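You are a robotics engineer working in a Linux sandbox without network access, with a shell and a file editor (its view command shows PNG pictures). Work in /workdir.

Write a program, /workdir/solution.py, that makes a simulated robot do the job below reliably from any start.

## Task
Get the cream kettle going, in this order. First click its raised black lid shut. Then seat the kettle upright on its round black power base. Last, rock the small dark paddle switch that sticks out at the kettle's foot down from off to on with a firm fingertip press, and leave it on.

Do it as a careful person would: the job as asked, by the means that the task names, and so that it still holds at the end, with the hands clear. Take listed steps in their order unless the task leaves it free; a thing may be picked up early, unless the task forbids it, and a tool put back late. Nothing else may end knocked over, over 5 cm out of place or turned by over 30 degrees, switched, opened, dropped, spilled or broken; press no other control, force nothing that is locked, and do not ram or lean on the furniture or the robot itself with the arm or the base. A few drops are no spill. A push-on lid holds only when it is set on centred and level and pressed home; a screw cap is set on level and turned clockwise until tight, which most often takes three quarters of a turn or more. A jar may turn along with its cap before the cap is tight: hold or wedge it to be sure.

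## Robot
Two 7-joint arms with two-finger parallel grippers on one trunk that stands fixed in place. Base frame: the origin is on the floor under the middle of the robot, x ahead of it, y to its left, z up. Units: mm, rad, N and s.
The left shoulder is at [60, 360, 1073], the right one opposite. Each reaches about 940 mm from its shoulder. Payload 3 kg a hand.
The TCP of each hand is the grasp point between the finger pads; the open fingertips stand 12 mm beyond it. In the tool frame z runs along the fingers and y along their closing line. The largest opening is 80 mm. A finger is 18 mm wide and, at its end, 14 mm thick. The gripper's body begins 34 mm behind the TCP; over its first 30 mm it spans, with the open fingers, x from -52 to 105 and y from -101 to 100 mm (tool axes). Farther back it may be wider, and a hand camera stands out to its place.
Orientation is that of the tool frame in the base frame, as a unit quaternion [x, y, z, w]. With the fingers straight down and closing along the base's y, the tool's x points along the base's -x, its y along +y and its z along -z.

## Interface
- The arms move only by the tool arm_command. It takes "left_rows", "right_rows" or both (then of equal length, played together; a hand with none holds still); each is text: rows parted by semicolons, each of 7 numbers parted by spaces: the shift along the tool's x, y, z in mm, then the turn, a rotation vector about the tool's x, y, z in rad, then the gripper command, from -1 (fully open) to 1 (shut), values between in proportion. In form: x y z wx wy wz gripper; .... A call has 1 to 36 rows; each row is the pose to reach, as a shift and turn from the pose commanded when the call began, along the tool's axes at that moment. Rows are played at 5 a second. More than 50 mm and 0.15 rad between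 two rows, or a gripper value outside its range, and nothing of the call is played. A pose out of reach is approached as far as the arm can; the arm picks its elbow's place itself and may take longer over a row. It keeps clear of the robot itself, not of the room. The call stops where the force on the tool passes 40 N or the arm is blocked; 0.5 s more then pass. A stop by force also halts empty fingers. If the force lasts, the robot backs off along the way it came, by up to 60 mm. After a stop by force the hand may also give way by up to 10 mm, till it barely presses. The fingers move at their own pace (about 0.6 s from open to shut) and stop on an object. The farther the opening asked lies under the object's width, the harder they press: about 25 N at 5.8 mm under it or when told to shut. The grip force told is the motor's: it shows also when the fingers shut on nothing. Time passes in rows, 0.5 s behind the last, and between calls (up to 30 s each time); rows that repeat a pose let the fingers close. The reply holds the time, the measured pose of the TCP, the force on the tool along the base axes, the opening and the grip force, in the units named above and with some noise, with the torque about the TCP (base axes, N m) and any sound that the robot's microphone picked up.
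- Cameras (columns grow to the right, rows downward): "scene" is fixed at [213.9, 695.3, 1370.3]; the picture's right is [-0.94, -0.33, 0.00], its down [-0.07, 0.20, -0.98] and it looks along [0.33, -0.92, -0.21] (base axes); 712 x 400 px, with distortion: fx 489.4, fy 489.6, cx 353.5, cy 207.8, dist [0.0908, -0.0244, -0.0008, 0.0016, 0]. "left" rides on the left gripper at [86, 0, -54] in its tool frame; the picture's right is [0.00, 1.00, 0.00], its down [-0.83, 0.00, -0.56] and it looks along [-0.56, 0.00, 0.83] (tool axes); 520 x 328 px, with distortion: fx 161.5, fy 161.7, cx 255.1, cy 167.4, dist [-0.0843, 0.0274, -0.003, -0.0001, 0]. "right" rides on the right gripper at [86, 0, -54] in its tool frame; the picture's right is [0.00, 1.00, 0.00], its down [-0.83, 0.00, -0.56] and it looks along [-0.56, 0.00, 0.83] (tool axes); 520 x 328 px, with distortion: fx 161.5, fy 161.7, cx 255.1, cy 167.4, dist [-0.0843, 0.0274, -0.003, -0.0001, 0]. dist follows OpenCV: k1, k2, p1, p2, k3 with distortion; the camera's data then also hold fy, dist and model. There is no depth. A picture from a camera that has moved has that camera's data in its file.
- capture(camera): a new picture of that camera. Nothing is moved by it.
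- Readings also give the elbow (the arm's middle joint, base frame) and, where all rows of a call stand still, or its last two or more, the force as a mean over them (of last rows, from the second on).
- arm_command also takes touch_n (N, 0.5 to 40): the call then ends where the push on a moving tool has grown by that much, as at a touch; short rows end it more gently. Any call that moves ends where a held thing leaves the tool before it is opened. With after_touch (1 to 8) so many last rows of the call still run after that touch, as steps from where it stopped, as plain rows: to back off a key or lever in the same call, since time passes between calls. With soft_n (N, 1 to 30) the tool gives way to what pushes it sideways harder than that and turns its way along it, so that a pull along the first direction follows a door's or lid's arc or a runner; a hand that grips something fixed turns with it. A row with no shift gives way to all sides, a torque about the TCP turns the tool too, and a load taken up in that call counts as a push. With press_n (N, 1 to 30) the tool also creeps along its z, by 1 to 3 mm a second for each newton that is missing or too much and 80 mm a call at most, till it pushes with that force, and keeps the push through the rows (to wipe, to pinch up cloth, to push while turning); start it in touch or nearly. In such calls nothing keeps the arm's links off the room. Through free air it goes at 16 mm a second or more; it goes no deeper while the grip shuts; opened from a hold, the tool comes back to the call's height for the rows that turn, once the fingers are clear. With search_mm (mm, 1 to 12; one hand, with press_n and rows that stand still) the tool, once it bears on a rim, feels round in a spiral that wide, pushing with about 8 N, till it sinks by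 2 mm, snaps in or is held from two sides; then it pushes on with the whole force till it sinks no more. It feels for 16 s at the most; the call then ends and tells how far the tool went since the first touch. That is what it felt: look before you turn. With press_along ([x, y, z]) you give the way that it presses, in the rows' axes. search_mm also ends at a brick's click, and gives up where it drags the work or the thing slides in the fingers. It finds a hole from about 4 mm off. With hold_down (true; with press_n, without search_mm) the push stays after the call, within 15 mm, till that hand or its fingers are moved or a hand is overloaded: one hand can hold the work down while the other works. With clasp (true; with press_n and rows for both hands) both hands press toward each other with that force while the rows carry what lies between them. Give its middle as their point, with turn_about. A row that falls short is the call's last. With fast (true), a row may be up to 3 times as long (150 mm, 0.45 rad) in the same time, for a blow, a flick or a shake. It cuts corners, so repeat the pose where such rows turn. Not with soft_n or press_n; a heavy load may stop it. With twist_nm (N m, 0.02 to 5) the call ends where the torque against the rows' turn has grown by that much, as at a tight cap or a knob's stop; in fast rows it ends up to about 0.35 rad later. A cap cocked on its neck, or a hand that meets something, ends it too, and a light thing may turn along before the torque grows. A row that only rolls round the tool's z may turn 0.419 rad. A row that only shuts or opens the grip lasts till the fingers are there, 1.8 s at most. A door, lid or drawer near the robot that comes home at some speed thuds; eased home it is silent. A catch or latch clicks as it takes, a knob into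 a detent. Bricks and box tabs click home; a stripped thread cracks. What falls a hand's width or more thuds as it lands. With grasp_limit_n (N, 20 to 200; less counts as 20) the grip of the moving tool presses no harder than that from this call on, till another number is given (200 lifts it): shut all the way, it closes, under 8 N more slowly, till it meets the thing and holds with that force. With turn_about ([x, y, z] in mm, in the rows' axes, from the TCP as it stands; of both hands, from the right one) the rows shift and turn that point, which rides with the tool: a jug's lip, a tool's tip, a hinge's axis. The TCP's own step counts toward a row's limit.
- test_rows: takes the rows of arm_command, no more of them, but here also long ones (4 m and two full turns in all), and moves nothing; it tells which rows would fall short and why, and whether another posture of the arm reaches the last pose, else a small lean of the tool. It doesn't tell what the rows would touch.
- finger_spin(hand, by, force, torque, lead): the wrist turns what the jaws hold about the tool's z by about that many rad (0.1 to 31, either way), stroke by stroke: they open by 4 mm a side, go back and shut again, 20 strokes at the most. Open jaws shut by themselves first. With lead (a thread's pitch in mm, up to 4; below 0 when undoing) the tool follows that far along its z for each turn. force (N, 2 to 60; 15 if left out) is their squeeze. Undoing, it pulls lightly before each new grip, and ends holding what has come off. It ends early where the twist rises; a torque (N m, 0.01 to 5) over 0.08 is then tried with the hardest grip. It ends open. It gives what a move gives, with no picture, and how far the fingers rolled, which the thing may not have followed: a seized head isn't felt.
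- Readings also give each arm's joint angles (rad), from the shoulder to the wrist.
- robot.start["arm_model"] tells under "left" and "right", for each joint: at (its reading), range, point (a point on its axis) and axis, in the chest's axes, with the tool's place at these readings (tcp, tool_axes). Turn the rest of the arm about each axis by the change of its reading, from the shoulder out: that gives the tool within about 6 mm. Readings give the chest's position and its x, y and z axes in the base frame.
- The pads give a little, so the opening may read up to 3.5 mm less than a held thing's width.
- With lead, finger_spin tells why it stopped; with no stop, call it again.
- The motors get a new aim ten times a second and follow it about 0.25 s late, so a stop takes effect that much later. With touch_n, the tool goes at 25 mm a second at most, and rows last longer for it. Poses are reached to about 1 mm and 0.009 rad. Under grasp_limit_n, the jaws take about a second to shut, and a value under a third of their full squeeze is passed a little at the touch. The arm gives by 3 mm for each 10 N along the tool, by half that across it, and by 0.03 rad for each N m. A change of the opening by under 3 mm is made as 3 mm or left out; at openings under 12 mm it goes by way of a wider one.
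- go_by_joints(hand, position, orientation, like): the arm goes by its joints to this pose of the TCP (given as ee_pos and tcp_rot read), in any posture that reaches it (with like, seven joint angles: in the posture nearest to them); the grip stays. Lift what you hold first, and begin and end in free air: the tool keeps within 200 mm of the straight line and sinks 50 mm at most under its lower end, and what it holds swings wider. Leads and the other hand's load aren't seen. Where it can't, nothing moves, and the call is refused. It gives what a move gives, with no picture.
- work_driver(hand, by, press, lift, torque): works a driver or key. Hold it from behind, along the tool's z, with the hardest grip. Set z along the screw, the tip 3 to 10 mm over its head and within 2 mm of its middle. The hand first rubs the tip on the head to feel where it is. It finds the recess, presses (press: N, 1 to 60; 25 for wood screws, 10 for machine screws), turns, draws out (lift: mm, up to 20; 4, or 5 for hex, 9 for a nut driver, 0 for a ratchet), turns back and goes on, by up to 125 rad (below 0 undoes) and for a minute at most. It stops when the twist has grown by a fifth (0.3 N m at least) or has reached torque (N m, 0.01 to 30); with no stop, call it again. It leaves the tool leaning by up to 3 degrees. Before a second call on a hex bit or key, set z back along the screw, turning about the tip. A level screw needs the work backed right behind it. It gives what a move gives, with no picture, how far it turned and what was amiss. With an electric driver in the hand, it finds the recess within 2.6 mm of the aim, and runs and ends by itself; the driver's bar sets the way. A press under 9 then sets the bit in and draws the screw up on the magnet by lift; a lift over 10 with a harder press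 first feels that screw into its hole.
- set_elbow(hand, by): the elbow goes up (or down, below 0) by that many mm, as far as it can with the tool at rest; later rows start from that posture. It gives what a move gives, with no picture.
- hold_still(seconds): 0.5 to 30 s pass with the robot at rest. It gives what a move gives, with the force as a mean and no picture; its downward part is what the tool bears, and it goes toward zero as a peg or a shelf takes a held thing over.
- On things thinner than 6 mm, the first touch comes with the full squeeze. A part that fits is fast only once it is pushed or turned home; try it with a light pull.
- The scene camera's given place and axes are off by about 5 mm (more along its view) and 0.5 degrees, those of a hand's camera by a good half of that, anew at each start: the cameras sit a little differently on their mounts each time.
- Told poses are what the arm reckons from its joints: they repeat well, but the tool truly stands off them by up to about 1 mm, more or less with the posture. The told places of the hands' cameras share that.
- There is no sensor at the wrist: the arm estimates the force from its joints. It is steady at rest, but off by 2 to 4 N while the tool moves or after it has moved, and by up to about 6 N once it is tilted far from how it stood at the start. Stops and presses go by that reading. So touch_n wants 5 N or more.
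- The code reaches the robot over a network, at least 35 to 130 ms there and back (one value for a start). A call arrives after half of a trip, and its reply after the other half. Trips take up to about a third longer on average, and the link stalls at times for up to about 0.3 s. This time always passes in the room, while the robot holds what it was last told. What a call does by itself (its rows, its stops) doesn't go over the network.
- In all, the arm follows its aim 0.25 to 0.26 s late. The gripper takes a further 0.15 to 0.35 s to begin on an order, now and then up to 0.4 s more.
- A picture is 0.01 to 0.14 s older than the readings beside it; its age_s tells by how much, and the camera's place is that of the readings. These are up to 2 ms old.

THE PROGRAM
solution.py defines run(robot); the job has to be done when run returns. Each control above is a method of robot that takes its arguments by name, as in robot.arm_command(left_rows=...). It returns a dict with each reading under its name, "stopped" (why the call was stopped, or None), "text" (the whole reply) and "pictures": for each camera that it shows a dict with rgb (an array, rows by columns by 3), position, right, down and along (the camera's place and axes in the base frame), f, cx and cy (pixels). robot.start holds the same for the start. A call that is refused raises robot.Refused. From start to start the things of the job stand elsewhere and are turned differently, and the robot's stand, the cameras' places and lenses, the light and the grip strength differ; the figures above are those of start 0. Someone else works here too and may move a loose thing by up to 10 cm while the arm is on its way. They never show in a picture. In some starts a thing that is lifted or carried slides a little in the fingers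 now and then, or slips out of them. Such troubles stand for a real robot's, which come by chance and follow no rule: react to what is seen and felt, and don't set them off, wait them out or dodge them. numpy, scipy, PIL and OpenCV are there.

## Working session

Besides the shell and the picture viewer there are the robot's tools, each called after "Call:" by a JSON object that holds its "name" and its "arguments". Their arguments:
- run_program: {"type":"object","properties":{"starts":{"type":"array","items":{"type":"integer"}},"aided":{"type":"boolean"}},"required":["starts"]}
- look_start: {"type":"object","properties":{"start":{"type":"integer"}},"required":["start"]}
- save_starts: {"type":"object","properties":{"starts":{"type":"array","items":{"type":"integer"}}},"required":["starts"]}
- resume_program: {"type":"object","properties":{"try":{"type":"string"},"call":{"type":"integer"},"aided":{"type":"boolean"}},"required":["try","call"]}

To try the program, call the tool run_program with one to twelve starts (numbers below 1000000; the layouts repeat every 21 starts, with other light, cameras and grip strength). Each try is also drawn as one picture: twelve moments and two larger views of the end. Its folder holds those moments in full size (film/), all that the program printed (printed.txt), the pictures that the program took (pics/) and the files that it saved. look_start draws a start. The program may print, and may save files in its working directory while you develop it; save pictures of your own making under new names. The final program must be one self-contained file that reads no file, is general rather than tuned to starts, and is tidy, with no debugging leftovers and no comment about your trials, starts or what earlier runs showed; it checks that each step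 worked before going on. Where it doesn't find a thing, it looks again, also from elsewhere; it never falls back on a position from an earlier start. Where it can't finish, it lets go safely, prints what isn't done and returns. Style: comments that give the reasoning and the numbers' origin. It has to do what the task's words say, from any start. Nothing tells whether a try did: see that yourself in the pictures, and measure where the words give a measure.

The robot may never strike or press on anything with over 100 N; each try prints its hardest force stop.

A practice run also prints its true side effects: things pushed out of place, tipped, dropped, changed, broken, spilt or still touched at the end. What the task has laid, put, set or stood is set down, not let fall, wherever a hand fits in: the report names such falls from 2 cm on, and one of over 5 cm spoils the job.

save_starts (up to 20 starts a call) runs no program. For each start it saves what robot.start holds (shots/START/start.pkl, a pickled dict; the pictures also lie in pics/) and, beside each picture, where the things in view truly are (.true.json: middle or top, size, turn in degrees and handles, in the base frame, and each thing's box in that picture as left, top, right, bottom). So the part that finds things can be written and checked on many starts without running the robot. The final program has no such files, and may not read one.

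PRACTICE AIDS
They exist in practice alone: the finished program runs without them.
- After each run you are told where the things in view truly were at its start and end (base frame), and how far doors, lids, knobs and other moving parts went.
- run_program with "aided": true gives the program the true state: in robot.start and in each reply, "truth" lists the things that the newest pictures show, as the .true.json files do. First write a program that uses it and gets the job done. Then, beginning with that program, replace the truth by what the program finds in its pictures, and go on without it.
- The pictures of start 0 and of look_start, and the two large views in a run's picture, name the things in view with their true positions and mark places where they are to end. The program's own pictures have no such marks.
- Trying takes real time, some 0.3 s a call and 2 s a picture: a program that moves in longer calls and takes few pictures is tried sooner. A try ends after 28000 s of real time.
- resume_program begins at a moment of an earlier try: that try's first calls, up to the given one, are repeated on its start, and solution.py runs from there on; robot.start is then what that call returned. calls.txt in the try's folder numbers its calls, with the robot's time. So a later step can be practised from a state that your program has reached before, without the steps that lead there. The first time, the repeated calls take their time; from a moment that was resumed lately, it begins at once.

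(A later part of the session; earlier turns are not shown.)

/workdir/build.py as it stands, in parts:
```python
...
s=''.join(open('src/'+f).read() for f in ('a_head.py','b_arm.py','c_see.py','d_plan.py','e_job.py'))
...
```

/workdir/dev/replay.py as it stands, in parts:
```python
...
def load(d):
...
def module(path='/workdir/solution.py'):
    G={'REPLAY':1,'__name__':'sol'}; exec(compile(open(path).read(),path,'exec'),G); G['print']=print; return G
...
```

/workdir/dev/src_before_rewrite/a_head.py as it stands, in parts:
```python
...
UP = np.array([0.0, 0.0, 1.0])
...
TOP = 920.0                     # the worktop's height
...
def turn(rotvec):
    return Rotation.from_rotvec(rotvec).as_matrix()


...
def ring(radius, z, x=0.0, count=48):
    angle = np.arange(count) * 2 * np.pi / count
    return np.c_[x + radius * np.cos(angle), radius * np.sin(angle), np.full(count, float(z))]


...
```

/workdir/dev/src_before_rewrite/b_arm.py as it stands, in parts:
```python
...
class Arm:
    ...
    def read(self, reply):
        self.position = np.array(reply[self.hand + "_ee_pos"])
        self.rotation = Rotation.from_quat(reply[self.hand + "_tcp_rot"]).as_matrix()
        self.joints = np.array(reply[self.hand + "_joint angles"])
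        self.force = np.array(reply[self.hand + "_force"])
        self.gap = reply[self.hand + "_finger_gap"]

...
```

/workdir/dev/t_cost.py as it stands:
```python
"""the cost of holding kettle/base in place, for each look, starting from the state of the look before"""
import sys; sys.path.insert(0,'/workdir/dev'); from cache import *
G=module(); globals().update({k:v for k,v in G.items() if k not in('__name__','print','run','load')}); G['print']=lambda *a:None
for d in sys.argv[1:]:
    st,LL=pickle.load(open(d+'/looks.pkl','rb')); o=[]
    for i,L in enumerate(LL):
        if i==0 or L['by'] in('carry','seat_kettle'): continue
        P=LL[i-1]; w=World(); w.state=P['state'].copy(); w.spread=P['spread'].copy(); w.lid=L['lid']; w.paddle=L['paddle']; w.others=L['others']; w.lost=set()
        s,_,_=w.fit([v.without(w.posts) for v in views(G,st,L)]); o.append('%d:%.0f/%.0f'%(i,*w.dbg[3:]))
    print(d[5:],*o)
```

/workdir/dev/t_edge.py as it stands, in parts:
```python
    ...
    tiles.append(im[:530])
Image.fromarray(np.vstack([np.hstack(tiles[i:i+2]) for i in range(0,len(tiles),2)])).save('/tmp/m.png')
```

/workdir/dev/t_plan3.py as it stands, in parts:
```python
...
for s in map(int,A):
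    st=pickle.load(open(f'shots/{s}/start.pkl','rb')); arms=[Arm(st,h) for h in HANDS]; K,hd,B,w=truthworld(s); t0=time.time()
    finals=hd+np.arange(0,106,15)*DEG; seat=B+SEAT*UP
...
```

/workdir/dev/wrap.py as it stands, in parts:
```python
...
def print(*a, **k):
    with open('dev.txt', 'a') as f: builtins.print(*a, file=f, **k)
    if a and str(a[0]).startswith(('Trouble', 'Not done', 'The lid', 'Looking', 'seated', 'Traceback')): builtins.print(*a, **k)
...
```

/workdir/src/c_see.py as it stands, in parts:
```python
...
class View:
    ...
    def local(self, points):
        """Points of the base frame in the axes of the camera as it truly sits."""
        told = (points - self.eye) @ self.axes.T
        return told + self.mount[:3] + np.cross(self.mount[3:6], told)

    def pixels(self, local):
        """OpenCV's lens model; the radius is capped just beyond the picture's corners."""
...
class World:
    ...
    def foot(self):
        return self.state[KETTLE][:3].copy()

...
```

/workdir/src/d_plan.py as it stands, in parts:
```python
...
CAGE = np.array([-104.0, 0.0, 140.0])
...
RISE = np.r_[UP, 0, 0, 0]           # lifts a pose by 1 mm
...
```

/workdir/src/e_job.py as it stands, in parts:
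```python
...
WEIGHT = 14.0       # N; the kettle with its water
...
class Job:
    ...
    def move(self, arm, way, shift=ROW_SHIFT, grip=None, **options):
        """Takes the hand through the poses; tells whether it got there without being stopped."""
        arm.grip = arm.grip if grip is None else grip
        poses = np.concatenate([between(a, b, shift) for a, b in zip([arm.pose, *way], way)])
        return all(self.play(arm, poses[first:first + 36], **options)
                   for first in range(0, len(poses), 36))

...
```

```bash
cd /workdir; export OMP_NUM_THREADS=1; cat > dev/ed.py <<'EOF'
class F:
    def __init__(s,p): s.p='/workdir/'+p; s.s=open(s.p).read()
    def __call__(s,a,b):
        assert s.s.count(a)==1,(s.s.count(a),a)
        s.s=s.s.replace(a,b); open(s.p,'w').write(s.s); return s
EOF
python3 - <<'EOF'
import sys; sys.path.insert(0,'dev'); from ed import F
f=F('src/a_head.py')
f('''# The handle is a tube; these are points (x, z) of its middle line.
HANDLE = np.array([(-61, 176.5), (-95, 179.4), (-110, 175), (-119.4, 163), (-122, 149),
                   (-124.4, 109), (-126.7, 69), (-121, 54), (-109.5, 44), (-95, 40), (-74, 34)])
HANDLE_RADIUS = 11.5
''','''# The handle is a tube; these are points (x, z) of its middle line, and its radius there.
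HANDLE = np.array([(-61, 176.2, 11.5), (-95, 179.3, 11.8), (-109.8, 174.8, 11.8),
                   (-119.6, 163.1, 11.7), (-122.4, 149, 11.6), (-124.5, 109, 11.1),
                   (-126.8, 69, 10.8), (-121.4, 53.7, 11.1), (-109.5, 44, 11.4),
                   (-95, 40, 11.6), (-74, 33.8, 10)])
''')
f=F('src/c_see.py')
f('''    circle, slope = ring(HANDLE_RADIUS, 0, count=20), np.gradient(HANDLE, axis=0)
    cuts = [[x, 0, z] + circle @ turn([0, np.arctan2(dx, dz), 0]).T for (x, z), (dx, dz) in zip(HANDLE, slope)]
''','''    cuts = [[x, 0, z] + ring(radius, 0, count=20) @ turn([0, np.arctan2(dx, dz), 0]).T
            for (x, z, radius), (dx, dz, _) in zip(HANDLE, np.gradient(HANDLE, axis=0))]
''')
f('''more than 3.5 standard deviations.''','''more than the outlines' flaws do, up to 15.''')
f('- loose_cost > 12]','- loose_cost > 30]')
f=F('src/d_plan.py')
f('''def handle_way(arm''','''def lean(world):
    """How far the kettle's tilt shifts the place where its handle is held."""
    return (world.rotation - turn(world.heading * UP)) @ CAGE


def handle_way(arm''')
f=F('src/e_job.py')
f('''            lean = (world.rotation - turn(world.heading * UP)) @ CAGE
            return handle_way(arm, world.foot + lean, world.heading)''','''            return handle_way(arm, world.foot + lean(world), world.heading)''')
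f('''        The arm unbends by 8 mm as the weight leaves it, so it is sent that and 3 mm past the touch.
        """
        for floor in (height, TOP):
            lower = arm.pose - (self.load.foot[2] - floor + 11) * RISE
            touched = not self.move(arm, [lower, lower], shift=4, touch_n=WEIGHT + 8)
''','''        The arm unbends by 8 mm as the weight leaves it, so it is sent that and 3 mm past the touch.
        The kettle hangs tilted by 2 degrees; the hand follows its handle as it rights itself.
        """
        righting = np.r_[lean(self.world)[:2], 0, 0, 0, 0]
        for floor in (height, TOP):
            touch = arm.pose - (self.load.foot[2] - floor) * RISE
            rest = touch - 11 * RISE - righting
            touched = not self.move(arm, [touch, rest, rest], shift=4, touch_n=WEIGHT + 8)
''')
EOF
python3 build.py; (python3 dev/t_cost.py runs/012_start8 runs/012_start10 > /tmp/a.txt & python3 dev/t_cost.py runs/013_start1? > /tmp/b.txt; wait); cat /tmp/a.txt /tmp/b.txt
```

```text
1299 lines
012_start8 1:1/0 2:0/0 3:0/0 4:1/0 5:4/0 6:5/0 12:1/1 13:4/1 14:2/5 15:5/3
012_start10 1:0/0 2:1/0 3:0/0 4:0/0 5:1/0 6:1/0 12:0/1 13:1/0 14:0/0 15:3/2 16:1/0
013_start17 1:0/0 2:0/0 3:0/0 4:1/0 5:1/0 6:1/0 12:0/0 13:0/0 14:4/2 15:1/0 16:0/0
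013_start19 1:0/0 2:1/0 3:0/0 4:1/0 5:1/0 6:3/0 12:1/1 13:1/1 14:2/1 15:22/3 16:48/3 17:1/2
```

Call:
{"name": "run_program", "arguments": {"starts": [25,28,32,35,36], "aided": true}}

```text
start 25: the program ran to its end; ended at 532 s after 321 calls; force stops 0; side effects: none; picture: runs/014_start25/film.png
truly, at the start (base frame, mm): kettle lid middle [527.0, -121.0, 1176.0], turned to 81.8 degrees (shut 0.0, open 82.0); kettle middle [549.0, -120.0, 1018.0], turned -180.0 degrees; kettle base top [844.0, 18.0, 937.0], turned -164.0 degrees; kettle switch middle [525.0, -23.0, 942.0], turned to 0.0 degrees (shut 0.0, open 14.0)
truly, at the end (base frame, mm): kettle lid middle [839.0, 8.0, 1138.0], turned to -0.0 degrees (shut 0.0, open 82.0); kettle middle [816.0, 1.0, 1036.0], turned -155.0 degrees; kettle switch middle [754.0, 81.0, 962.0], turned to 0.0 degrees (shut 0.0, open 14.0); tea mug middle [596.0, 133.0, 964.0], turned -105.0 degrees; kettle base middle [845.0, 18.0, 931.0], turned 35.0 degrees; kettle base cord middle [958.0, -35.0, 958.0]; kettle base plug middle [1083.0, -180.0, 1060.0], turned -90.0 degrees
truly, parts that move: kettle lid turns from 0 (shut) to 82 (open) degrees: 81.8 at the start, -0 to 81.8 on the way, -0 at the end; kettle switch turns from 0 (shut) to 14 (open) degrees: 0 at the start, 0 to 0 on the way, 0 at the end; candle drawer slides from 0 (shut) to 457 (open) mm: 0 at the start, 0 to 0 on the way, 0 at the end; blender speed dial turns from 0 (shut) to 120 (open) degrees: 0 at the start, 0 to 0 on the way, 0 at the end; blender drive turns from 0 (shut) to 180 (open) degrees: -0 at the start, -0 to -0 on the way, -0 at the end
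seated? [2.1 0.3 3.9] 2.637982286192775
Trouble: the kettle does not sit home on its base.
seated? [ 0.  -0.5  4. ] 2.434369446798055
Trouble: the kettle does not sit home on its base.
seated? [ 0.2 -0.2  4. ] 2.5243262789200527
Trouble: the kettle does not sit home on its base.
seated? [ 0.2 -0.2  4. ] 2.2520115281525435
Trouble: the kettle does not sit home on its base.
seated? [-0.5 -0.1  4. ] 2.434879815968626
Trouble: the kettle does not sit home on its base.
seated? [1.3 0.4 4.1] 2.4206025018906203
Trouble: the kettle does not sit home on its base.
seated? [ 0.8 -0.9  4.1] 2.2357660987696284
Trouble: the kettle does not sit home on its base.
seated? [1.4 0.2 4. ] 2.2037114544894565
Trouble: the kettle does not sit home on its base.
Not done: the kettle is not on its base, the switch is not on.

start 28: the program ran to its end; ended at 119 s after 74 calls; force stops 0; side effects: none; picture: runs/014_start28/film.png
truly, at the start (base frame, mm): kettle lid middle [577.0, -70.0, 1176.0], turned to 81.8 degrees (shut 0.0, open 82.0); kettle middle [599.0, -70.0, 1018.0], turned -180.0 degrees; kettle base top [884.0, 8.0, 937.0], turned 178.0 degrees; kettle switch middle [575.0, 27.0, 942.0], turned to 0.0 degrees (shut 0.0, open 14.0); fridge door middle [491.0, -669.0, 1262.0], turned to 0.0 degrees (shut 0.0, open 112.0)
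truly, at the end (base frame, mm): kettle lid middle [881.0, 7.0, 1135.0], turned to -0.0 degrees (shut 0.0, open 82.0); kettle middle [853.0, 4.0, 1034.0], turned -173.0 degrees; kettle switch middle [818.0, 96.0, 949.0], turned to 14.0 degrees (shut 0.0, open 14.0); blender lid middle [850.0, 400.0, 1282.0], turned -90.0 degrees; blender jug middle [850.0, 375.0, 1173.0], turned -90.0 degrees; blender drive middle [850.0, 400.0, 1066.0], turned to -0.0 degrees (shut 0.0, open 180.0); tea mug middle [645.0, 184.0, 964.0], turned -105.0 degrees; blender speed dial middle [757.0, 400.0, 1005.0], turned to 0.0 degrees (shut 0.0, open 120.0); blender middle [850.0, 400.0, 995.0], turned -90.0 degrees; kettle base middle [884.0, 8.0, 931.0], turned 18.0 degrees; kitchen window right handle middle [1148.0, 177.0, 1425.0], turned to 0.0 degrees (shut 0.0, open 90.0); kettle base cord middle [1020.0, -15.0, 953.0]; fridge door middle [491.0, -669.0, 1262.0], turned to 0.0 degrees (shut 0.0, open 112.0)
truly, parts that move: kettle lid turns from 0 (shut) to 82 (open) degrees: 81.8 at the start, -0 to 81.8 on the way, -0 at the end; kettle switch turns from 0 (shut) to 14 (open) degrees: 0 at the start, 0 to 14 on the way, 14 at the end; fridge door turns from 0 (shut) to 112 (open) degrees: 0 at the start, 0 to 0 on the way, 0 at the end; candle drawer slides from 0 (shut) to 457 (open) mm: 0 at the start, 0 to 0 on the way, 0 at the end; blender drive turns from 0 (shut) to 180 (open) degrees: -0 at the start, -0 to -0 on the way, -0 at the end; blender speed dial turns from 0 (shut) to 120 (open) degrees: 0 at the start, 0 to 0 on the way, 0 at the end; kitchen window right handle turns from 0 (shut) to 90 (open) degrees: 0 at the start, 0 to 0 on the way, 0 at the end
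seated? [-0.5 -0.7  0. ] 0.443160680592215
The lid is shut, the kettle seated and switched on.

start 32: the program ran to its end; ended at 123 s after 69 calls; force stops 0; side effects: none; picture: runs/014_start32/film.png
truly, at the start (base frame, mm): kettle lid middle [577.0, -21.0, 1176.0], turned to 81.8 degrees (shut 0.0, open 82.0); kettle middle [599.0, -20.0, 1018.0], turned -180.0 degrees; kettle base top [891.0, -31.0, 937.0], turned 138.0 degrees; kettle switch middle [575.0, 77.0, 942.0], turned to 0.0 degrees (shut 0.0, open 14.0); fridge door middle [491.0, -619.0, 1262.0], turned to 0.0 degrees (shut 0.0, open 112.0); tea mug middle [646.0, 233.0, 964.0], turned -105.0 degrees
truly, at the end (base frame, mm): kettle lid middle [886.0, -31.0, 1135.0], turned to -0.0 degrees (shut 0.0, open 82.0); kettle middle [858.0, -31.0, 1034.0], turned -179.0 degrees; kettle switch middle [834.0, 64.0, 948.0], turned to 14.0 degrees (shut 0.0, open 14.0); blender lid middle [850.0, 450.0, 1282.0], turned -90.0 degrees; blender jug middle [850.0, 425.0, 1173.0], turned -90.0 degrees; tea mug middle [646.0, 233.0, 964.0], turned -105.0 degrees; kettle base middle [891.0, -31.0, 931.0], turned -22.0 degrees; fridge door middle [491.0, -619.0, 1262.0], turned to 0.0 degrees (shut 0.0, open 112.0); blender speed dial middle [757.0, 450.0, 1005.0], turned to 0.0 degrees (shut 0.0, open 120.0); blender middle [850.0, 450.0, 995.0], turned -90.0 degrees; kettle base plug middle [1133.0, -80.0, 1060.0], turned -90.0 degrees; kettle base cord middle [1066.0, -1.0, 938.0]
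truly, parts that move: kettle lid turns from 0 (shut) to 82 (open) degrees: 81.8 at the start, -0 to 81.8 on the way, -0 at the end; kettle switch turns from 0 (shut) to 14 (open) degrees: 0 at the start, 0 to 14 on the way, 14 at the end; fridge door turns from 0 (shut) to 112 (open) degrees: 0 at the start, 0 to 0 on the way, 0 at the end; candle drawer slides from 0 (shut) to 457 (open) mm: 0 at the start, 0 to 0 on the way, 0 at the end; blender speed dial turns from 0 (shut) to 120 (open) degrees: 0 at the start, 0 to 0 on the way, 0 at the end
seated? [-1.7  0.1 -0.1] 0.3998150993832501
The lid is shut, the kettle seated and switched on.

start 35: the program ran to its end; ended at 127 s after 69 calls; force stops 0; side effects: none; picture: runs/014_start35/film.png
truly, at the start (base frame, mm): kettle lid middle [627.0, -71.0, 1176.0], turned to 81.8 degrees (shut 0.0, open 82.0); kettle middle [649.0, -70.0, 1018.0], turned -180.0 degrees; kettle base top [903.0, -26.0, 937.0], turned 97.0 degrees; kettle switch middle [625.0, 27.0, 942.0], turned to 0.0 degrees (shut 0.0, open 14.0); tea mug middle [696.0, 183.0, 964.0], turned -105.0 degrees
truly, at the end (base frame, mm): kettle lid middle [899.0, -28.0, 1135.0], turned to -0.0 degrees (shut 0.0, open 82.0); kettle middle [872.0, -35.0, 1034.0], turned -165.0 degrees; kettle switch middle [824.0, 51.0, 949.0], turned to 14.0 degrees (shut 0.0, open 14.0); blender lid middle [900.0, 400.0, 1282.0], turned -90.0 degrees; blender jug middle [900.0, 375.0, 1173.0], turned -90.0 degrees; tea mug middle [696.0, 183.0, 964.0], turned -105.0 degrees; kettle base middle [903.0, -26.0, 931.0], turned -63.0 degrees; blender speed dial middle [807.0, 400.0, 1005.0], turned to 0.0 degrees (shut 0.0, open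 120.0); blender middle [900.0, 400.0, 995.0], turned -90.0 degrees; kitchen window right handle middle [1198.0, 177.0, 1425.0], turned to 0.0 degrees (shut 0.0, open 90.0)
truly, parts that move: kettle lid turns from 0 (shut) to 82 (open) degrees: 81.8 at the start, -0 to 81.8 on the way, -0 at the end; kettle switch turns from 0 (shut) to 14 (open) degrees: 0 at the start, 0 to 14 on the way, 14 at the end; candle drawer slides from 0 (shut) to 457 (open) mm: 0 at the start, 0 to 0 on the way, 0 at the end; blender speed dial turns from 0 (shut) to 120 (open) degrees: 0 at the start, 0 to 0 on the way, 0 at the end; kitchen window right handle turns from 0 (shut) to 90 (open) degrees: 0 at the start, 0 to 0 on the way, 0 at the end
seated? [-1.3 -1.   0.1] 0.34533870257845845
The lid is shut, the kettle seated and switched on.

start 36: the program ran to its end; ended at 123 s after 69 calls; force stops 0; side effects: none; picture: runs/014_start36/film.png
truly, at the start (base frame, mm): kettle lid middle [577.0, -71.0, 1176.0], turned to 81.8 degrees (shut 0.0, open 82.0); kettle middle [599.0, -70.0, 1018.0], turned -180.0 degrees; kettle base top [874.0, -38.0, 937.0], turned 91.0 degrees; kettle switch middle [575.0, 27.0, 942.0], turned to 0.0 degrees (shut 0.0, open 14.0); blender lid middle [850.0, 400.0, 1282.0], turned -90.0 degrees; blender jug middle [850.0, 375.0, 1173.0], turned -90.0 degrees; tea mug middle [646.0, 183.0, 964.0], turned -105.0 degrees; blender speed dial middle [757.0, 400.0, 1005.0], turned to 0.0 degrees (shut 0.0, open 120.0); blender drive middle [850.0, 400.0, 1066.0], turned to -0.0 degrees (shut 0.0, open 180.0)
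truly, at the end (base frame, mm): kettle lid middle [870.0, -39.0, 1135.0], turned to -0.0 degrees (shut 0.0, open 82.0); kettle middle [842.0, -42.0, 1034.0], turned -173.0 degrees; kettle switch middle [807.0, 50.0, 949.0], turned to 14.0 degrees (shut 0.0, open 14.0); blender lid middle [850.0, 400.0, 1282.0], turned -90.0 degrees; blender jug middle [850.0, 375.0, 1173.0], turned -90.0 degrees; tea mug middle [646.0, 183.0, 964.0], turned -105.0 degrees; blender drive middle [850.0, 400.0, 1066.0], turned to -0.0 degrees (shut 0.0, open 180.0); kettle base middle [874.0, -38.0, 931.0], turned -69.0 degrees; blender speed dial middle [757.0, 400.0, 1005.0], turned to 0.0 degrees (shut 0.0, open 120.0); blender middle [850.0, 400.0, 995.0], turned -90.0 degrees; fridge door middle [491.0, -669.0, 1262.0], turned to 0.0 degrees (shut 0.0, open 112.0)
truly, parts that move: kettle lid turns from 0 (shut) to 82 (open) degrees: 81.8 at the start, -0 to 81.8 on the way, -0 at the end; kettle switch turns from 0 (shut) to 14 (open) degrees: 0 at the start, 0 to 14 on the way, 14 at the end; blender speed dial turns from 0 (shut) to 120 (open) degrees: 0 at the start, 0 to 0 on the way, 0 at the end; blender drive turns from 0 (shut) to 180 (open) degrees: -0 at the start, -0 to -0 on the way, -0 at the end; fridge door turns from 0 (shut) to 112 (open) degrees: 0 at the start, 0 to 0 on the way, 0 at the end; candle drawer slides from 0 (shut) to 457 (open) mm: 0 at the start, 0 to 0 on the way, 0 at the end
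seated? [-0.6 -0.   0. ] 0.31849734650496886
The lid is shut, the kettle seated and switched on.
```

```bash
cd /workdir; ls runs/014_start25/pics | head -60 | tr '\n' ' '; grep -v other runs/014_start25/dev.txt | sed -n 28,75p | cut -c1-190
```

```text
000_left.json 000_left.png 000_right.json 000_right.png 000_scene.json 000_scene.png 001_left.json 001_left.png 002_right.json 002_right.png 003_scene.json 003_scene.png 008_left.json 008_left.png 009_scene.json 009_scene.png 011_left.json 011_left.png 012_scene.json 012_scene.png 018_left.json 018_left.png 019_right.json 019_right.png 020_scene.json 020_scene.png 023_left.json 023_left.png 024_scene.json 024_scene.png 026_left.json 026_left.png 027_scene.json 027_scene.png 029_left.json 029_left.png 031_scene.json 031_scene.png 039_left.json 039_left.png 040_scene.json 040_scene.png 042_left.json 042_left.png 043_scene.json 043_scene.png 045_left.json 045_left.png 046_scene.json 046_scene.png 048_left.json 048_left.png 049_scene.json 049_scene.png 051_left.json 051_left.png 052_scene.json 052_scene.png 054_left.json 054_left.png       est foot [ 580.7 -120.3  920. ] hd -0.2 tilt [0.  0.1] base [845.   17.1] | ERR K [ 0.4 -0.2  0.1] yaw -0.2 (tilt 0) B [ 1.  -0.9] sw 0.0 lid -0.0
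  move left 69.9 [ 476.6 -119.  1060.4] [ -0.2   0.  180. ] miss 1.1 F [ 6.8  0.6 -1.2] gap 31.7 None []
  move left 70.9 [ 476.5 -119.  1060.4] [ -0.2   0.  180. ] miss 1.1 F [ 6.7  0.6 -1.1] gap 23.8 None []
  move left 72.1 [ 476.6 -119.  1060.4] [ -0.2   0.  180. ] miss 1.1 F [ 6.7  0.7 -1.2] gap 15.6 None []
  move left 73.0 [ 476.5 -119.  1060.4] [ -0.2   0.  180. ] miss 1.1 F [ 6.7  0.7 -1.3] gap 7.4 None []
  move left 74.2 [ 476.5 -119.1 1060.4] [ -0.2   0.  180. ] miss 1.0 F [ 6.3  0.5 -1.2] gap 0.0 None []
  move left 77.7 [ 476.4 -119.6 1104.4] [ -0.2   0.  180. ] miss 0.9 F [  7.1  -0.6 -15.4] gap 0.0 None []
      see ['left', 'scene'] {'kettle': 0.83, 'base': 1.0} [254, 56, 0, 0, 0] []
      est foot [ 576.7 -119.6  953.6] hd -0.4 tilt [0.2 1.6] base [845.1  17.2] | ERR K [ 1.1 -0.7  0.4] yaw -0.4 (tilt 1) B [ 1.1 -0.8] sw 0.0 lid -0.0
  move left 81.6 [ 612.3  -77.8 1104. ] [ 14.7   0.  180. ] miss 1.0 F [  6.7   0.1 -16.5] gap 0.0 None []
      see ['left', 'scene'] {'kettle': 0.83, 'base': 0.91} [248, 34, 0, 0, 0] []
      est foot [709.  -51.  953.8] hd 15.0 tilt [-0.2  1.6] base [845.   17.2] | ERR K [1.4 0.2 0.6] yaw 0.0 (tilt 1) B [ 1.  -0.8] sw 0.0 lid -0.0
  move left 85.6 [ 755.1  -34.6 1104.2] [ 29.7   0.  180. ] miss 1.0 F [  7.5  -1.  -15. ] gap 0.0 None []
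      see ['left', 'scene'] {'kettle': 0.78, 'base': 1.0} [212, 30, 0, 0, 0] []
      est foot [841.9  16.2 954.2] hd 30.1 tilt [-0.5  1.2] base [845.   17.4] | ERR K [0.9 0.4 0.9] yaw 0.1 (tilt 1) B [ 1.  -0.6] sw 0.0 lid -0.0
  move left 87.8 [ 757.9  -33.7 1104.1] [ 29.7   0.  180. ] miss 1.1 F [  7.7  -0.9 -15.3] gap 0.0 None []
      see ['left', 'scene'] {'kettle': 0.8, 'base': 1.0} [208, 31, 0, 0, 0] []
      est foot [844.2  17.6 954.2] hd 30.0 tilt [-0.3  1.5] base [845.   17.4] | ERR K [1.7 0.4 1. ] yaw -0.0 (tilt 1) B [ 1.  -0.6] sw 0.0 lid -0.0
  move left 90.1 [ 758.   -33.6 1104.2] [ 29.7   0.  180. ] miss 0.9 F [  7.6  -0.9 -15.3] gap 0.0 None []
      see ['left', 'scene'] {'kettle': 0.81, 'base': 1.0} [208, 30, 0, 0, 0] []
      est foot [844.2  17.5 954.2] hd 30.0 tilt [-0.3  1.5] base [845.   17.4] | ERR K [1.7 0.3 0.9] yaw 0.0 (tilt 1) B [ 1.  -0.6] sw 0.0 lid -0.0
  move left 92.4 [ 759.3  -33.7 1104. ] [ 29.7   0.  180. ] miss 1.0 F [  7.6  -0.8 -15.1] gap 0.0 None []
      see ['left', 'scene'] {'kettle': 0.8, 'base': 1.0} [208, 31, 0, 0, 0] []
      est foot [845.4  17.3 953.9] hd 30.0 tilt [-0.3  1.5] base [845.   17.4] | ERR K [0.9 0.1 0.6] yaw 0.0 (tilt 1) B [ 1.  -0.6] sw 0.0 lid -0.0
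  move left 95.8 [ 753.4  -37.8 1084. ] [ 29.7   0.  180. ] miss 8.9 F [ 3.9 -4.1 -1.5] gap 0.0 None []
  move left 99.2 [ 754.1  -37.7 1083.7] [ 29.7   0.  180. ] miss 8.5 F [ 6.1 -0.8 -1.6] gap 79.9 None []
  move left 100.7 [ 676.1  -79.5 1071. ] [ 29.7   0.  180. ] miss 5.5 F [ 7.5  0.  -2.9] gap 79.9 None []
      see ['left', 'scene'] {'kettle': 0.86, 'base': 0.86} [262, 69, 0, 0, 0] []
      est foot [847.   17.7 939.9] hd 29.1 tilt [ 2.4 -1. ] base [844.9  17.4] | ERR K [ 1.  -0.7  0.7] yaw 0.1 (tilt 3) B [ 0.9 -0.6] sw 0.0 lid -0.0
seated? [2.1 0.3 3.9] 2.637982286192775
  move left 103.2 [ 669.6  -84.4 1220.8] [ 29.7  20.  180. ] miss 9.6 F [ 6.2 -1.4 -1.4] gap 79.9 None []
Trouble: the kettle does not sit home on its base.
      see ['left', 'right', 'scene'] {'kettle': 0.94, 'base': 0.94} [187, 53, 0, 0, 0] []
      est foot [847.   17.7 939.9] hd 29.1 tilt [ 2.4 -1. ] base [844.9  17.4] | ERR K [ 1.  -0.7  0.7] yaw 0.1 (tilt 3) B [ 0.9 -0.6] sw 0.0 lid -0.0
carry plan 0.22868668034424758 left 0.0 36.62352291063515
  move left 125.5 [ 675.3  -83.4 1225.3] [ 29.1  20.  180. ] miss 1.1 F [ 5.8 -2.1 -1.7] gap 79.9 None []
      see ['left', 'scene'] {'kettle': 0.94, 'base': 0.94} [192, 51, 0, 0, 2] []
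      est foot [846.9  17.7 939.9] hd 29.1 tilt [ 2.4 -1. ] base [845.   17.4] | ERR K [ 0.9 -0.6  0.6] yaw 0.1 (tilt 3) B [ 1.  -0.6] sw 0.0 lid -0.0
  move left 127.7 [ 675.6  -83.4 1075.8] [ 29.1   0.  180. ] miss 1.0 F [ 8.9 -0.6 -1.9] gap 79.9 None []
      see ['left', 'scene'] {'kettle': 0.87, 'base': 0.87} [264, 68, 0, 0, 1] []
      est foot [847.   17.8 939.9] hd 29.1 tilt [ 2.4 -1. ] base [844.9  17.4] | ERR K [ 0.9 -0.6  0.7] yaw 0.1 (tilt 3) B [ 0.9 -0.6] sw 0.0 lid -0.0
  move left 132.9 [ 754.1  -38.6 1075.6] [ 29.1   0.  180. ] miss 0.6 F [ 6.6 -2.4 -2.2] gap 79.9 None []
      see ['left', 'scene'] {'kettle': 0.81, 'base': 0.81} [264, 46, 0, 0, 4] []
      est foot [846.9  17.6 939.9] hd 29.1 tilt [ 2.4 -1. ] base [845.   17.4] | ERR K [ 0.9 -0.7  0.7] yaw 0.1 (tilt 3) B [ 1.  -0.6] sw 0.0 lid -0.0
  move left 135.1 [ 753.9  -38.7 1075.8] [ 29.1   0.  180. ] miss 0.6 F [ 6.5 -2.5 -2.2] gap 31.7 None []
  move left 136.3 [ 753.9  -38.7 1075.8] [ 29.1   0.  180. ] miss 0.6 F [ 6.5 -2.6 -2.3] gap 23.5 None []
  move left 137.2 [ 753.9  -38.7 1075.8] [ 29.1   0.  180. ] miss 0.5 F [ 6.6 -2.5 -2.2] gap 15.6 None []
  move left 138.2 [ 753.9  -38.7 1075.8] [ 29.1   0.  180. ] miss 0.6 F [ 6.6 -2.5 -2.1] gap 7.2 None []
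```

View /workdir/runs/014_start25/film.png

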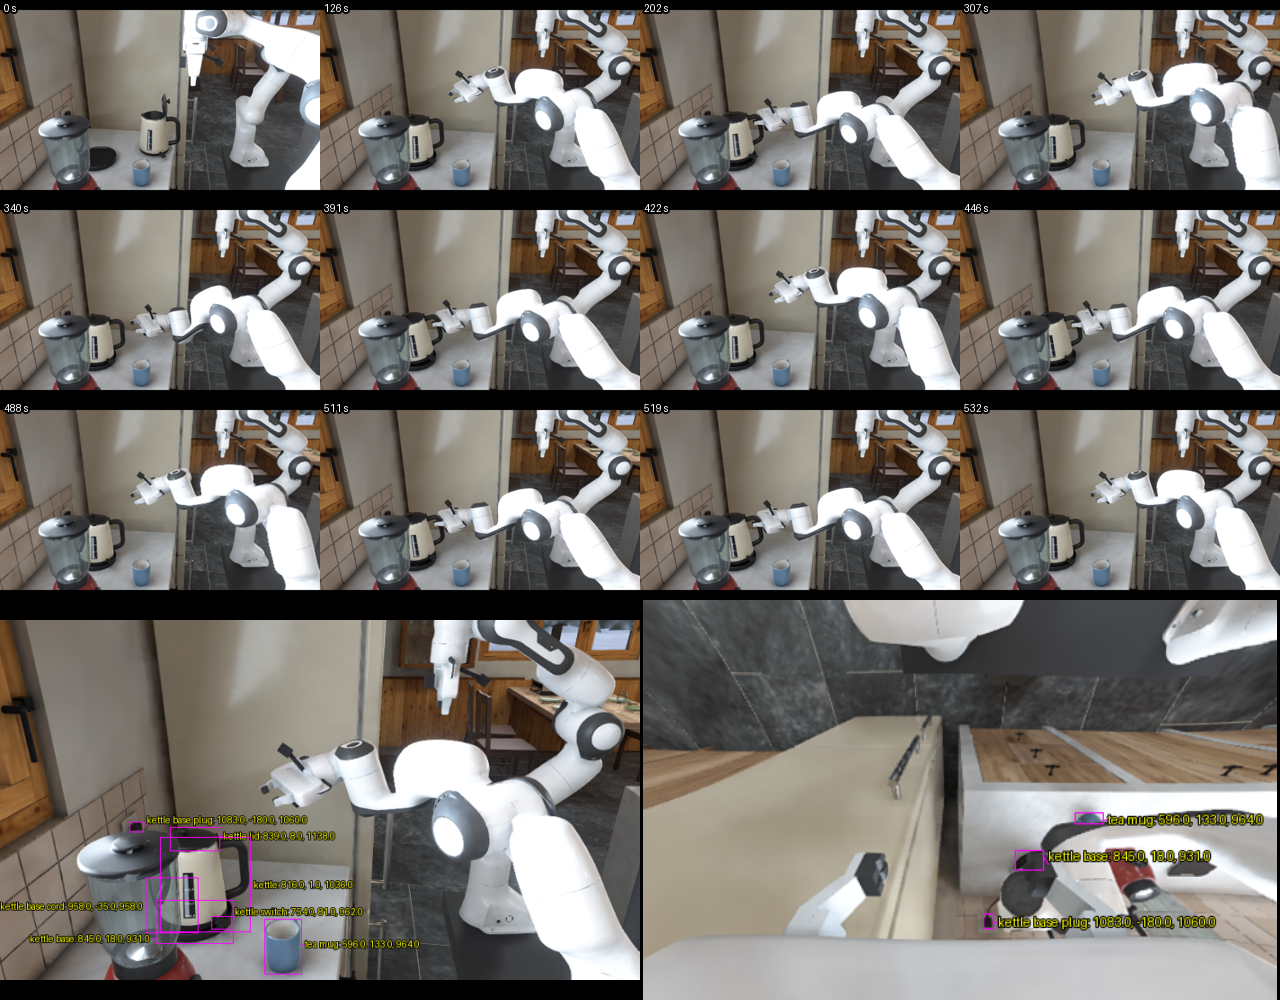

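```bash
cd /workdir; python3 - <<'EOF'
import sys; sys.path.insert(0,'dev'); from replay import *
import cv2
G=module(); 
def crop(d,names,base,S=5):
    log=load(d); T=[]
    arms=[G['Arm'](log[0][2],h) for h in G['HANDS']]
    for n,k,rep in log:
        for c,p in (rep.get('pictures') or {}).items():
            if p.get('file') in names:
                v=G['View'](c,p,[],np.zeros(29)); u=v.pixels(v.local(np.array([base],float)))[0]
                im=cv2.getRectSubPix(p['rgb'],(124,92),tuple(map(float,u))); im=cv2.resize(im,None,fx=S,fy=S,interpolation=cv2.INTER_CUBIC)
                im=(255*(im/255.)**0.6).astype(np.uint8); cv2.putText(im,p['file'],(5,20),0,.7,(255,255,0),2); T.append(im)
    return T
T=crop('runs/014_start25',['018_left','019_right','020_scene','023_left','040_scene','054_left'],(845,18,935))
Image.fromarray(np.vstack([np.hstack(T[i:i+3]) for i in range(0,len(T),3)])).save('/tmp/m.png')
EOF
```

```text
(no output)
```

View /tmp/m.png

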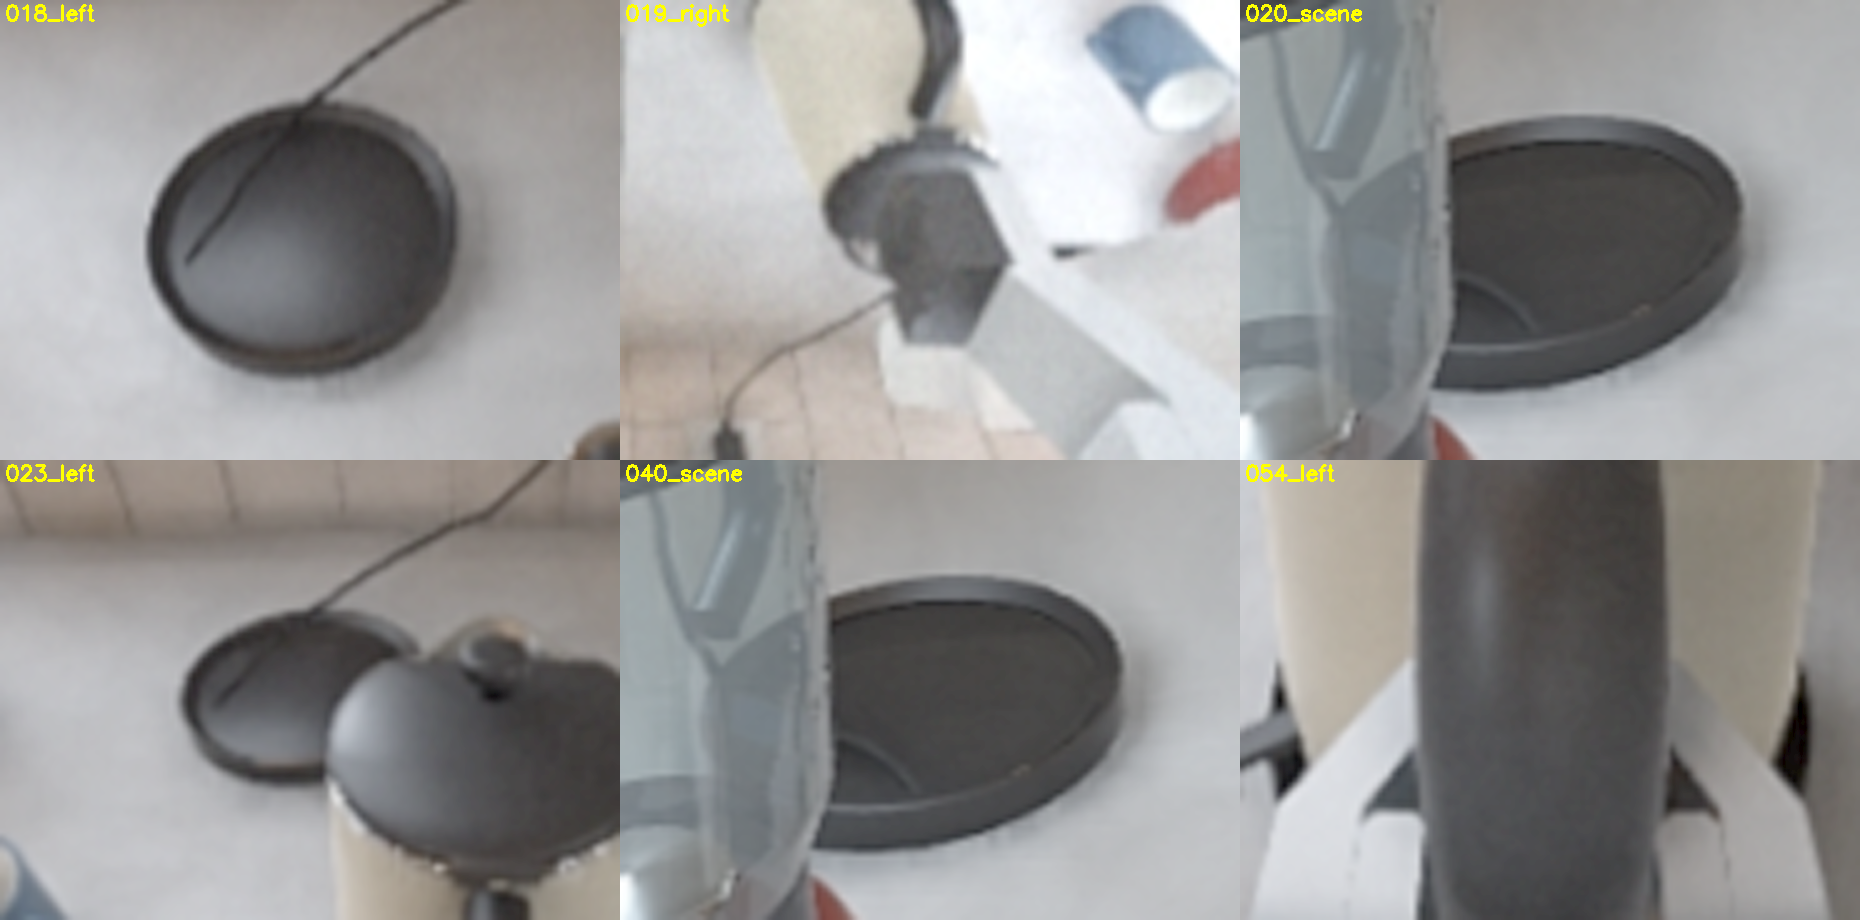

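```bash
cd /workdir; ls -d runs/*start4 runs/*start7 runs/*start46 2>/dev/null; python3 - <<'EOF'
import sys,json,pickle; sys.path.insert(0,'dev'); from replay import *
import cv2
G=module(); 
rows=[]
for s in range(40):
    T={}
    for c in('scene','left','right'):
        for t in json.load(open(f'shots/{s}/pics/000_{c}.true.json')) if os.path.exists(f'shots/{s}/pics/000_{c}.true.json') else []:
            if isinstance(t,dict): T.setdefault(t['name']+('T' if 'top' in t else ''),t)
    b=T.get('kettle baseT'); 
    rows.append((s%21,s,b and b['top'],b and b.get('yaw'),T.get('kettle base cord',{}).get('centre'),T.get('kettle base plug',{}).get('centre')))
for r in sorted(rows): print(*r)
EOF
ls shots/0 shots/0/pics
```

```text
runs/007_start4
runs/009_start7
0 0 None None None None
0 21 None None None None
1 1 None None None None
1 22 None None None None
2 2 None None None None
2 23 None None None None
3 3 None None None None
3 24 None None None None
4 4 None None None None
4 25 None None None None
5 5 None None None None
5 26 None None None None
6 6 None None None None
6 27 None None None None
7 7 None None None None
7 28 None None None None
8 8 None None None None
8 29 None None None None
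9 9 None None None None
9 30 None None None None
10 10 None None None None
10 31 None None None None
11 11 None None None None
11 32 None None None None
12 12 None None None None
12 33 None None None None
13 13 None None None None
13 34 None None None None
14 14 None None None None
14 35 None None None None
15 15 None None None None
15 36 None None None None
16 16 None None None None
16 37 None None None None
17 17 None None None None
17 38 None None None None
18 18 None None None None
18 39 None None None None
19 19 None None None None
20 20 None None None None
shots/0:
pics
start.pkl

shots/0/pics:
000_left.json
000_left.png
000_left.true.json
000_right.json
000_right.png
000_right.true.json
000_scene.json
000_scene.png
000_scene.true.json
```

```bash
cd /workdir; head -c 500 shots/4/pics/000_scene.true.json; echo; ls runs/007_start4; python3 - <<'EOF'
import sys,json,pickle; sys.path.insert(0,'dev'); from replay import *
import cv2
G=module(); 
rows=[]; tiles={}
for s in range(40):
    T={}
    for c in('scene','left','right'):
        j=json.load(open(f'shots/{s}/pics/000_{c}.true.json')); j=j if isinstance(j,list) else [v for v in j.values() if isinstance(v,list)][0]
        for t in j: T.setdefault(t['name']+('T' if 'top' in t else ''),t)
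    b=T.get('kettle baseT'); 
    rows.append((s%21,s,b and b['top'],b and b.get('yaw',b.get('turn')),T.get('kettle base cord',{}).get('centre')))
    p=pickle.load(open(f'shots/{s}/start.pkl','rb'))['pictures']['scene']
    if b:
        v=G['View']('scene',p,[],np.zeros(29)); u=v.pixels(v.local(np.array([b['top']],float)+[20,0,10]))[0]
        im=cv2.getRectSubPix(p['rgb'],(150,90),tuple(map(float,u))); im=cv2.resize(im,None,fx=2,fy=2,interpolation=cv2.INTER_CUBIC)
        im=(255*(im/255.)**0.55).astype(np.uint8); cv2.putText(im,'%d (%d)'%(s%21,s),(5,20),0,.7,(255,0,0),2); tiles[(s%21,s)]=im
for r in sorted(rows): print(*r)
T=[tiles[k] for k in sorted(tiles)]; T+= [0*T[0]]*(-len(T)%6)
Image.fromarray(np.vstack([np.hstack(T[i:i+6]) for i in range(0,len(T),6)])).save('/tmp/m.png')
EOF
```

```text
{"time_s": 0.0, "things": [{"name": "kettle lid", "centre": [527.0, -121.0, 1176.0], "handles": [[506.0, -120.0, 1196.0]], "moves": "turns", "axis": [0.0, -1.0, 0.0], "pivot": [518.0, -120.0, 1119.0], "now": 81.8, "shut_open": [0.0, 82.0], "box": [349, 175, 381, 247]}, {"name": "kettle", "centre": [549.0, -120.0, 1018.0], "size": [219.0, 156.0, 196.0], "yaw": -180.0, "tilt": 0, "foot_top_z": [920.0, 1116.0], "handles": [[455.0, -120.0, 1033.0]], "box": [292, 224, 410, 358]}, {"name": "kettle bas
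calls.txt
film
film.png
log.pkl
pics
printed.txt
solution.py
0 0 [833.0, -154.0, 937.0] -7.0 None
0 21 [833.0, -154.0, 937.0] -7.0 None
1 1 [841.0, -9.0, 937.0] 134.0 None
1 22 [841.0, -9.0, 937.0] 134.0 None
2 2 [937.0, 58.0, 937.0] 90.0 None
2 23 [937.0, 58.0, 937.0] 90.0 None
3 3 [884.0, 167.0, 937.0] 41.0 None
3 24 [884.0, 167.0, 937.0] 41.0 None
4 4 [844.0, 18.0, 937.0] -164.0 None
4 25 [844.0, 18.0, 937.0] -164.0 None
5 5 [917.0, -109.0, 937.0] -54.0 None
5 26 [917.0, -109.0, 937.0] -54.0 None
6 6 [732.0, 654.0, 937.0] 143.0 None
6 27 [732.0, 654.0, 937.0] 143.0 None
7 7 [884.0, 8.0, 937.0] 178.0 None
7 28 [884.0, 8.0, 937.0] 178.0 None
8 8 [944.0, -115.0, 937.0] 143.0 None
8 29 [944.0, -115.0, 937.0] 143.0 None
9 9 [940.0, -166.0, 937.0] 155.0 None
9 30 [940.0, -166.0, 937.0] 155.0 None
10 10 [871.0, -182.0, 937.0] -15.0 None
10 31 [871.0, -182.0, 937.0] -14.0 None
11 11 [891.0, -31.0, 937.0] 138.0 None
11 32 [891.0, -31.0, 937.0] 138.0 None
12 12 [898.0, 185.0, 937.0] 78.0 None
12 33 [898.0, 185.0, 937.0] 78.0 None
13 13 [881.0, 80.0, 937.0] 168.0 None
13 34 [881.0, 80.0, 937.0] 168.0 None
14 14 [903.0, -26.0, 937.0] 97.0 None
14 35 [903.0, -26.0, 937.0] 97.0 None
15 15 [874.0, -38.0, 937.0] 91.0 None
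15 36 [874.0, -38.0, 937.0] 91.0 None
16 16 [795.0, -28.0, 937.0] -121.0 None
16 37 [795.0, -28.0, 937.0] -121.0 None
17 17 [866.0, -87.0, 937.0] 1.0 None
17 38 [866.0, -87.0, 937.0] 1.0 None
18 18 [887.0, 140.0, 937.0] 29.0 None
18 39 [887.0, 140.0, 937.0] 29.0 None
19 19 [853.0, -155.0, 937.0] 93.0 None
20 20 [838.0, -24.0, 937.0] -152.0 None
```

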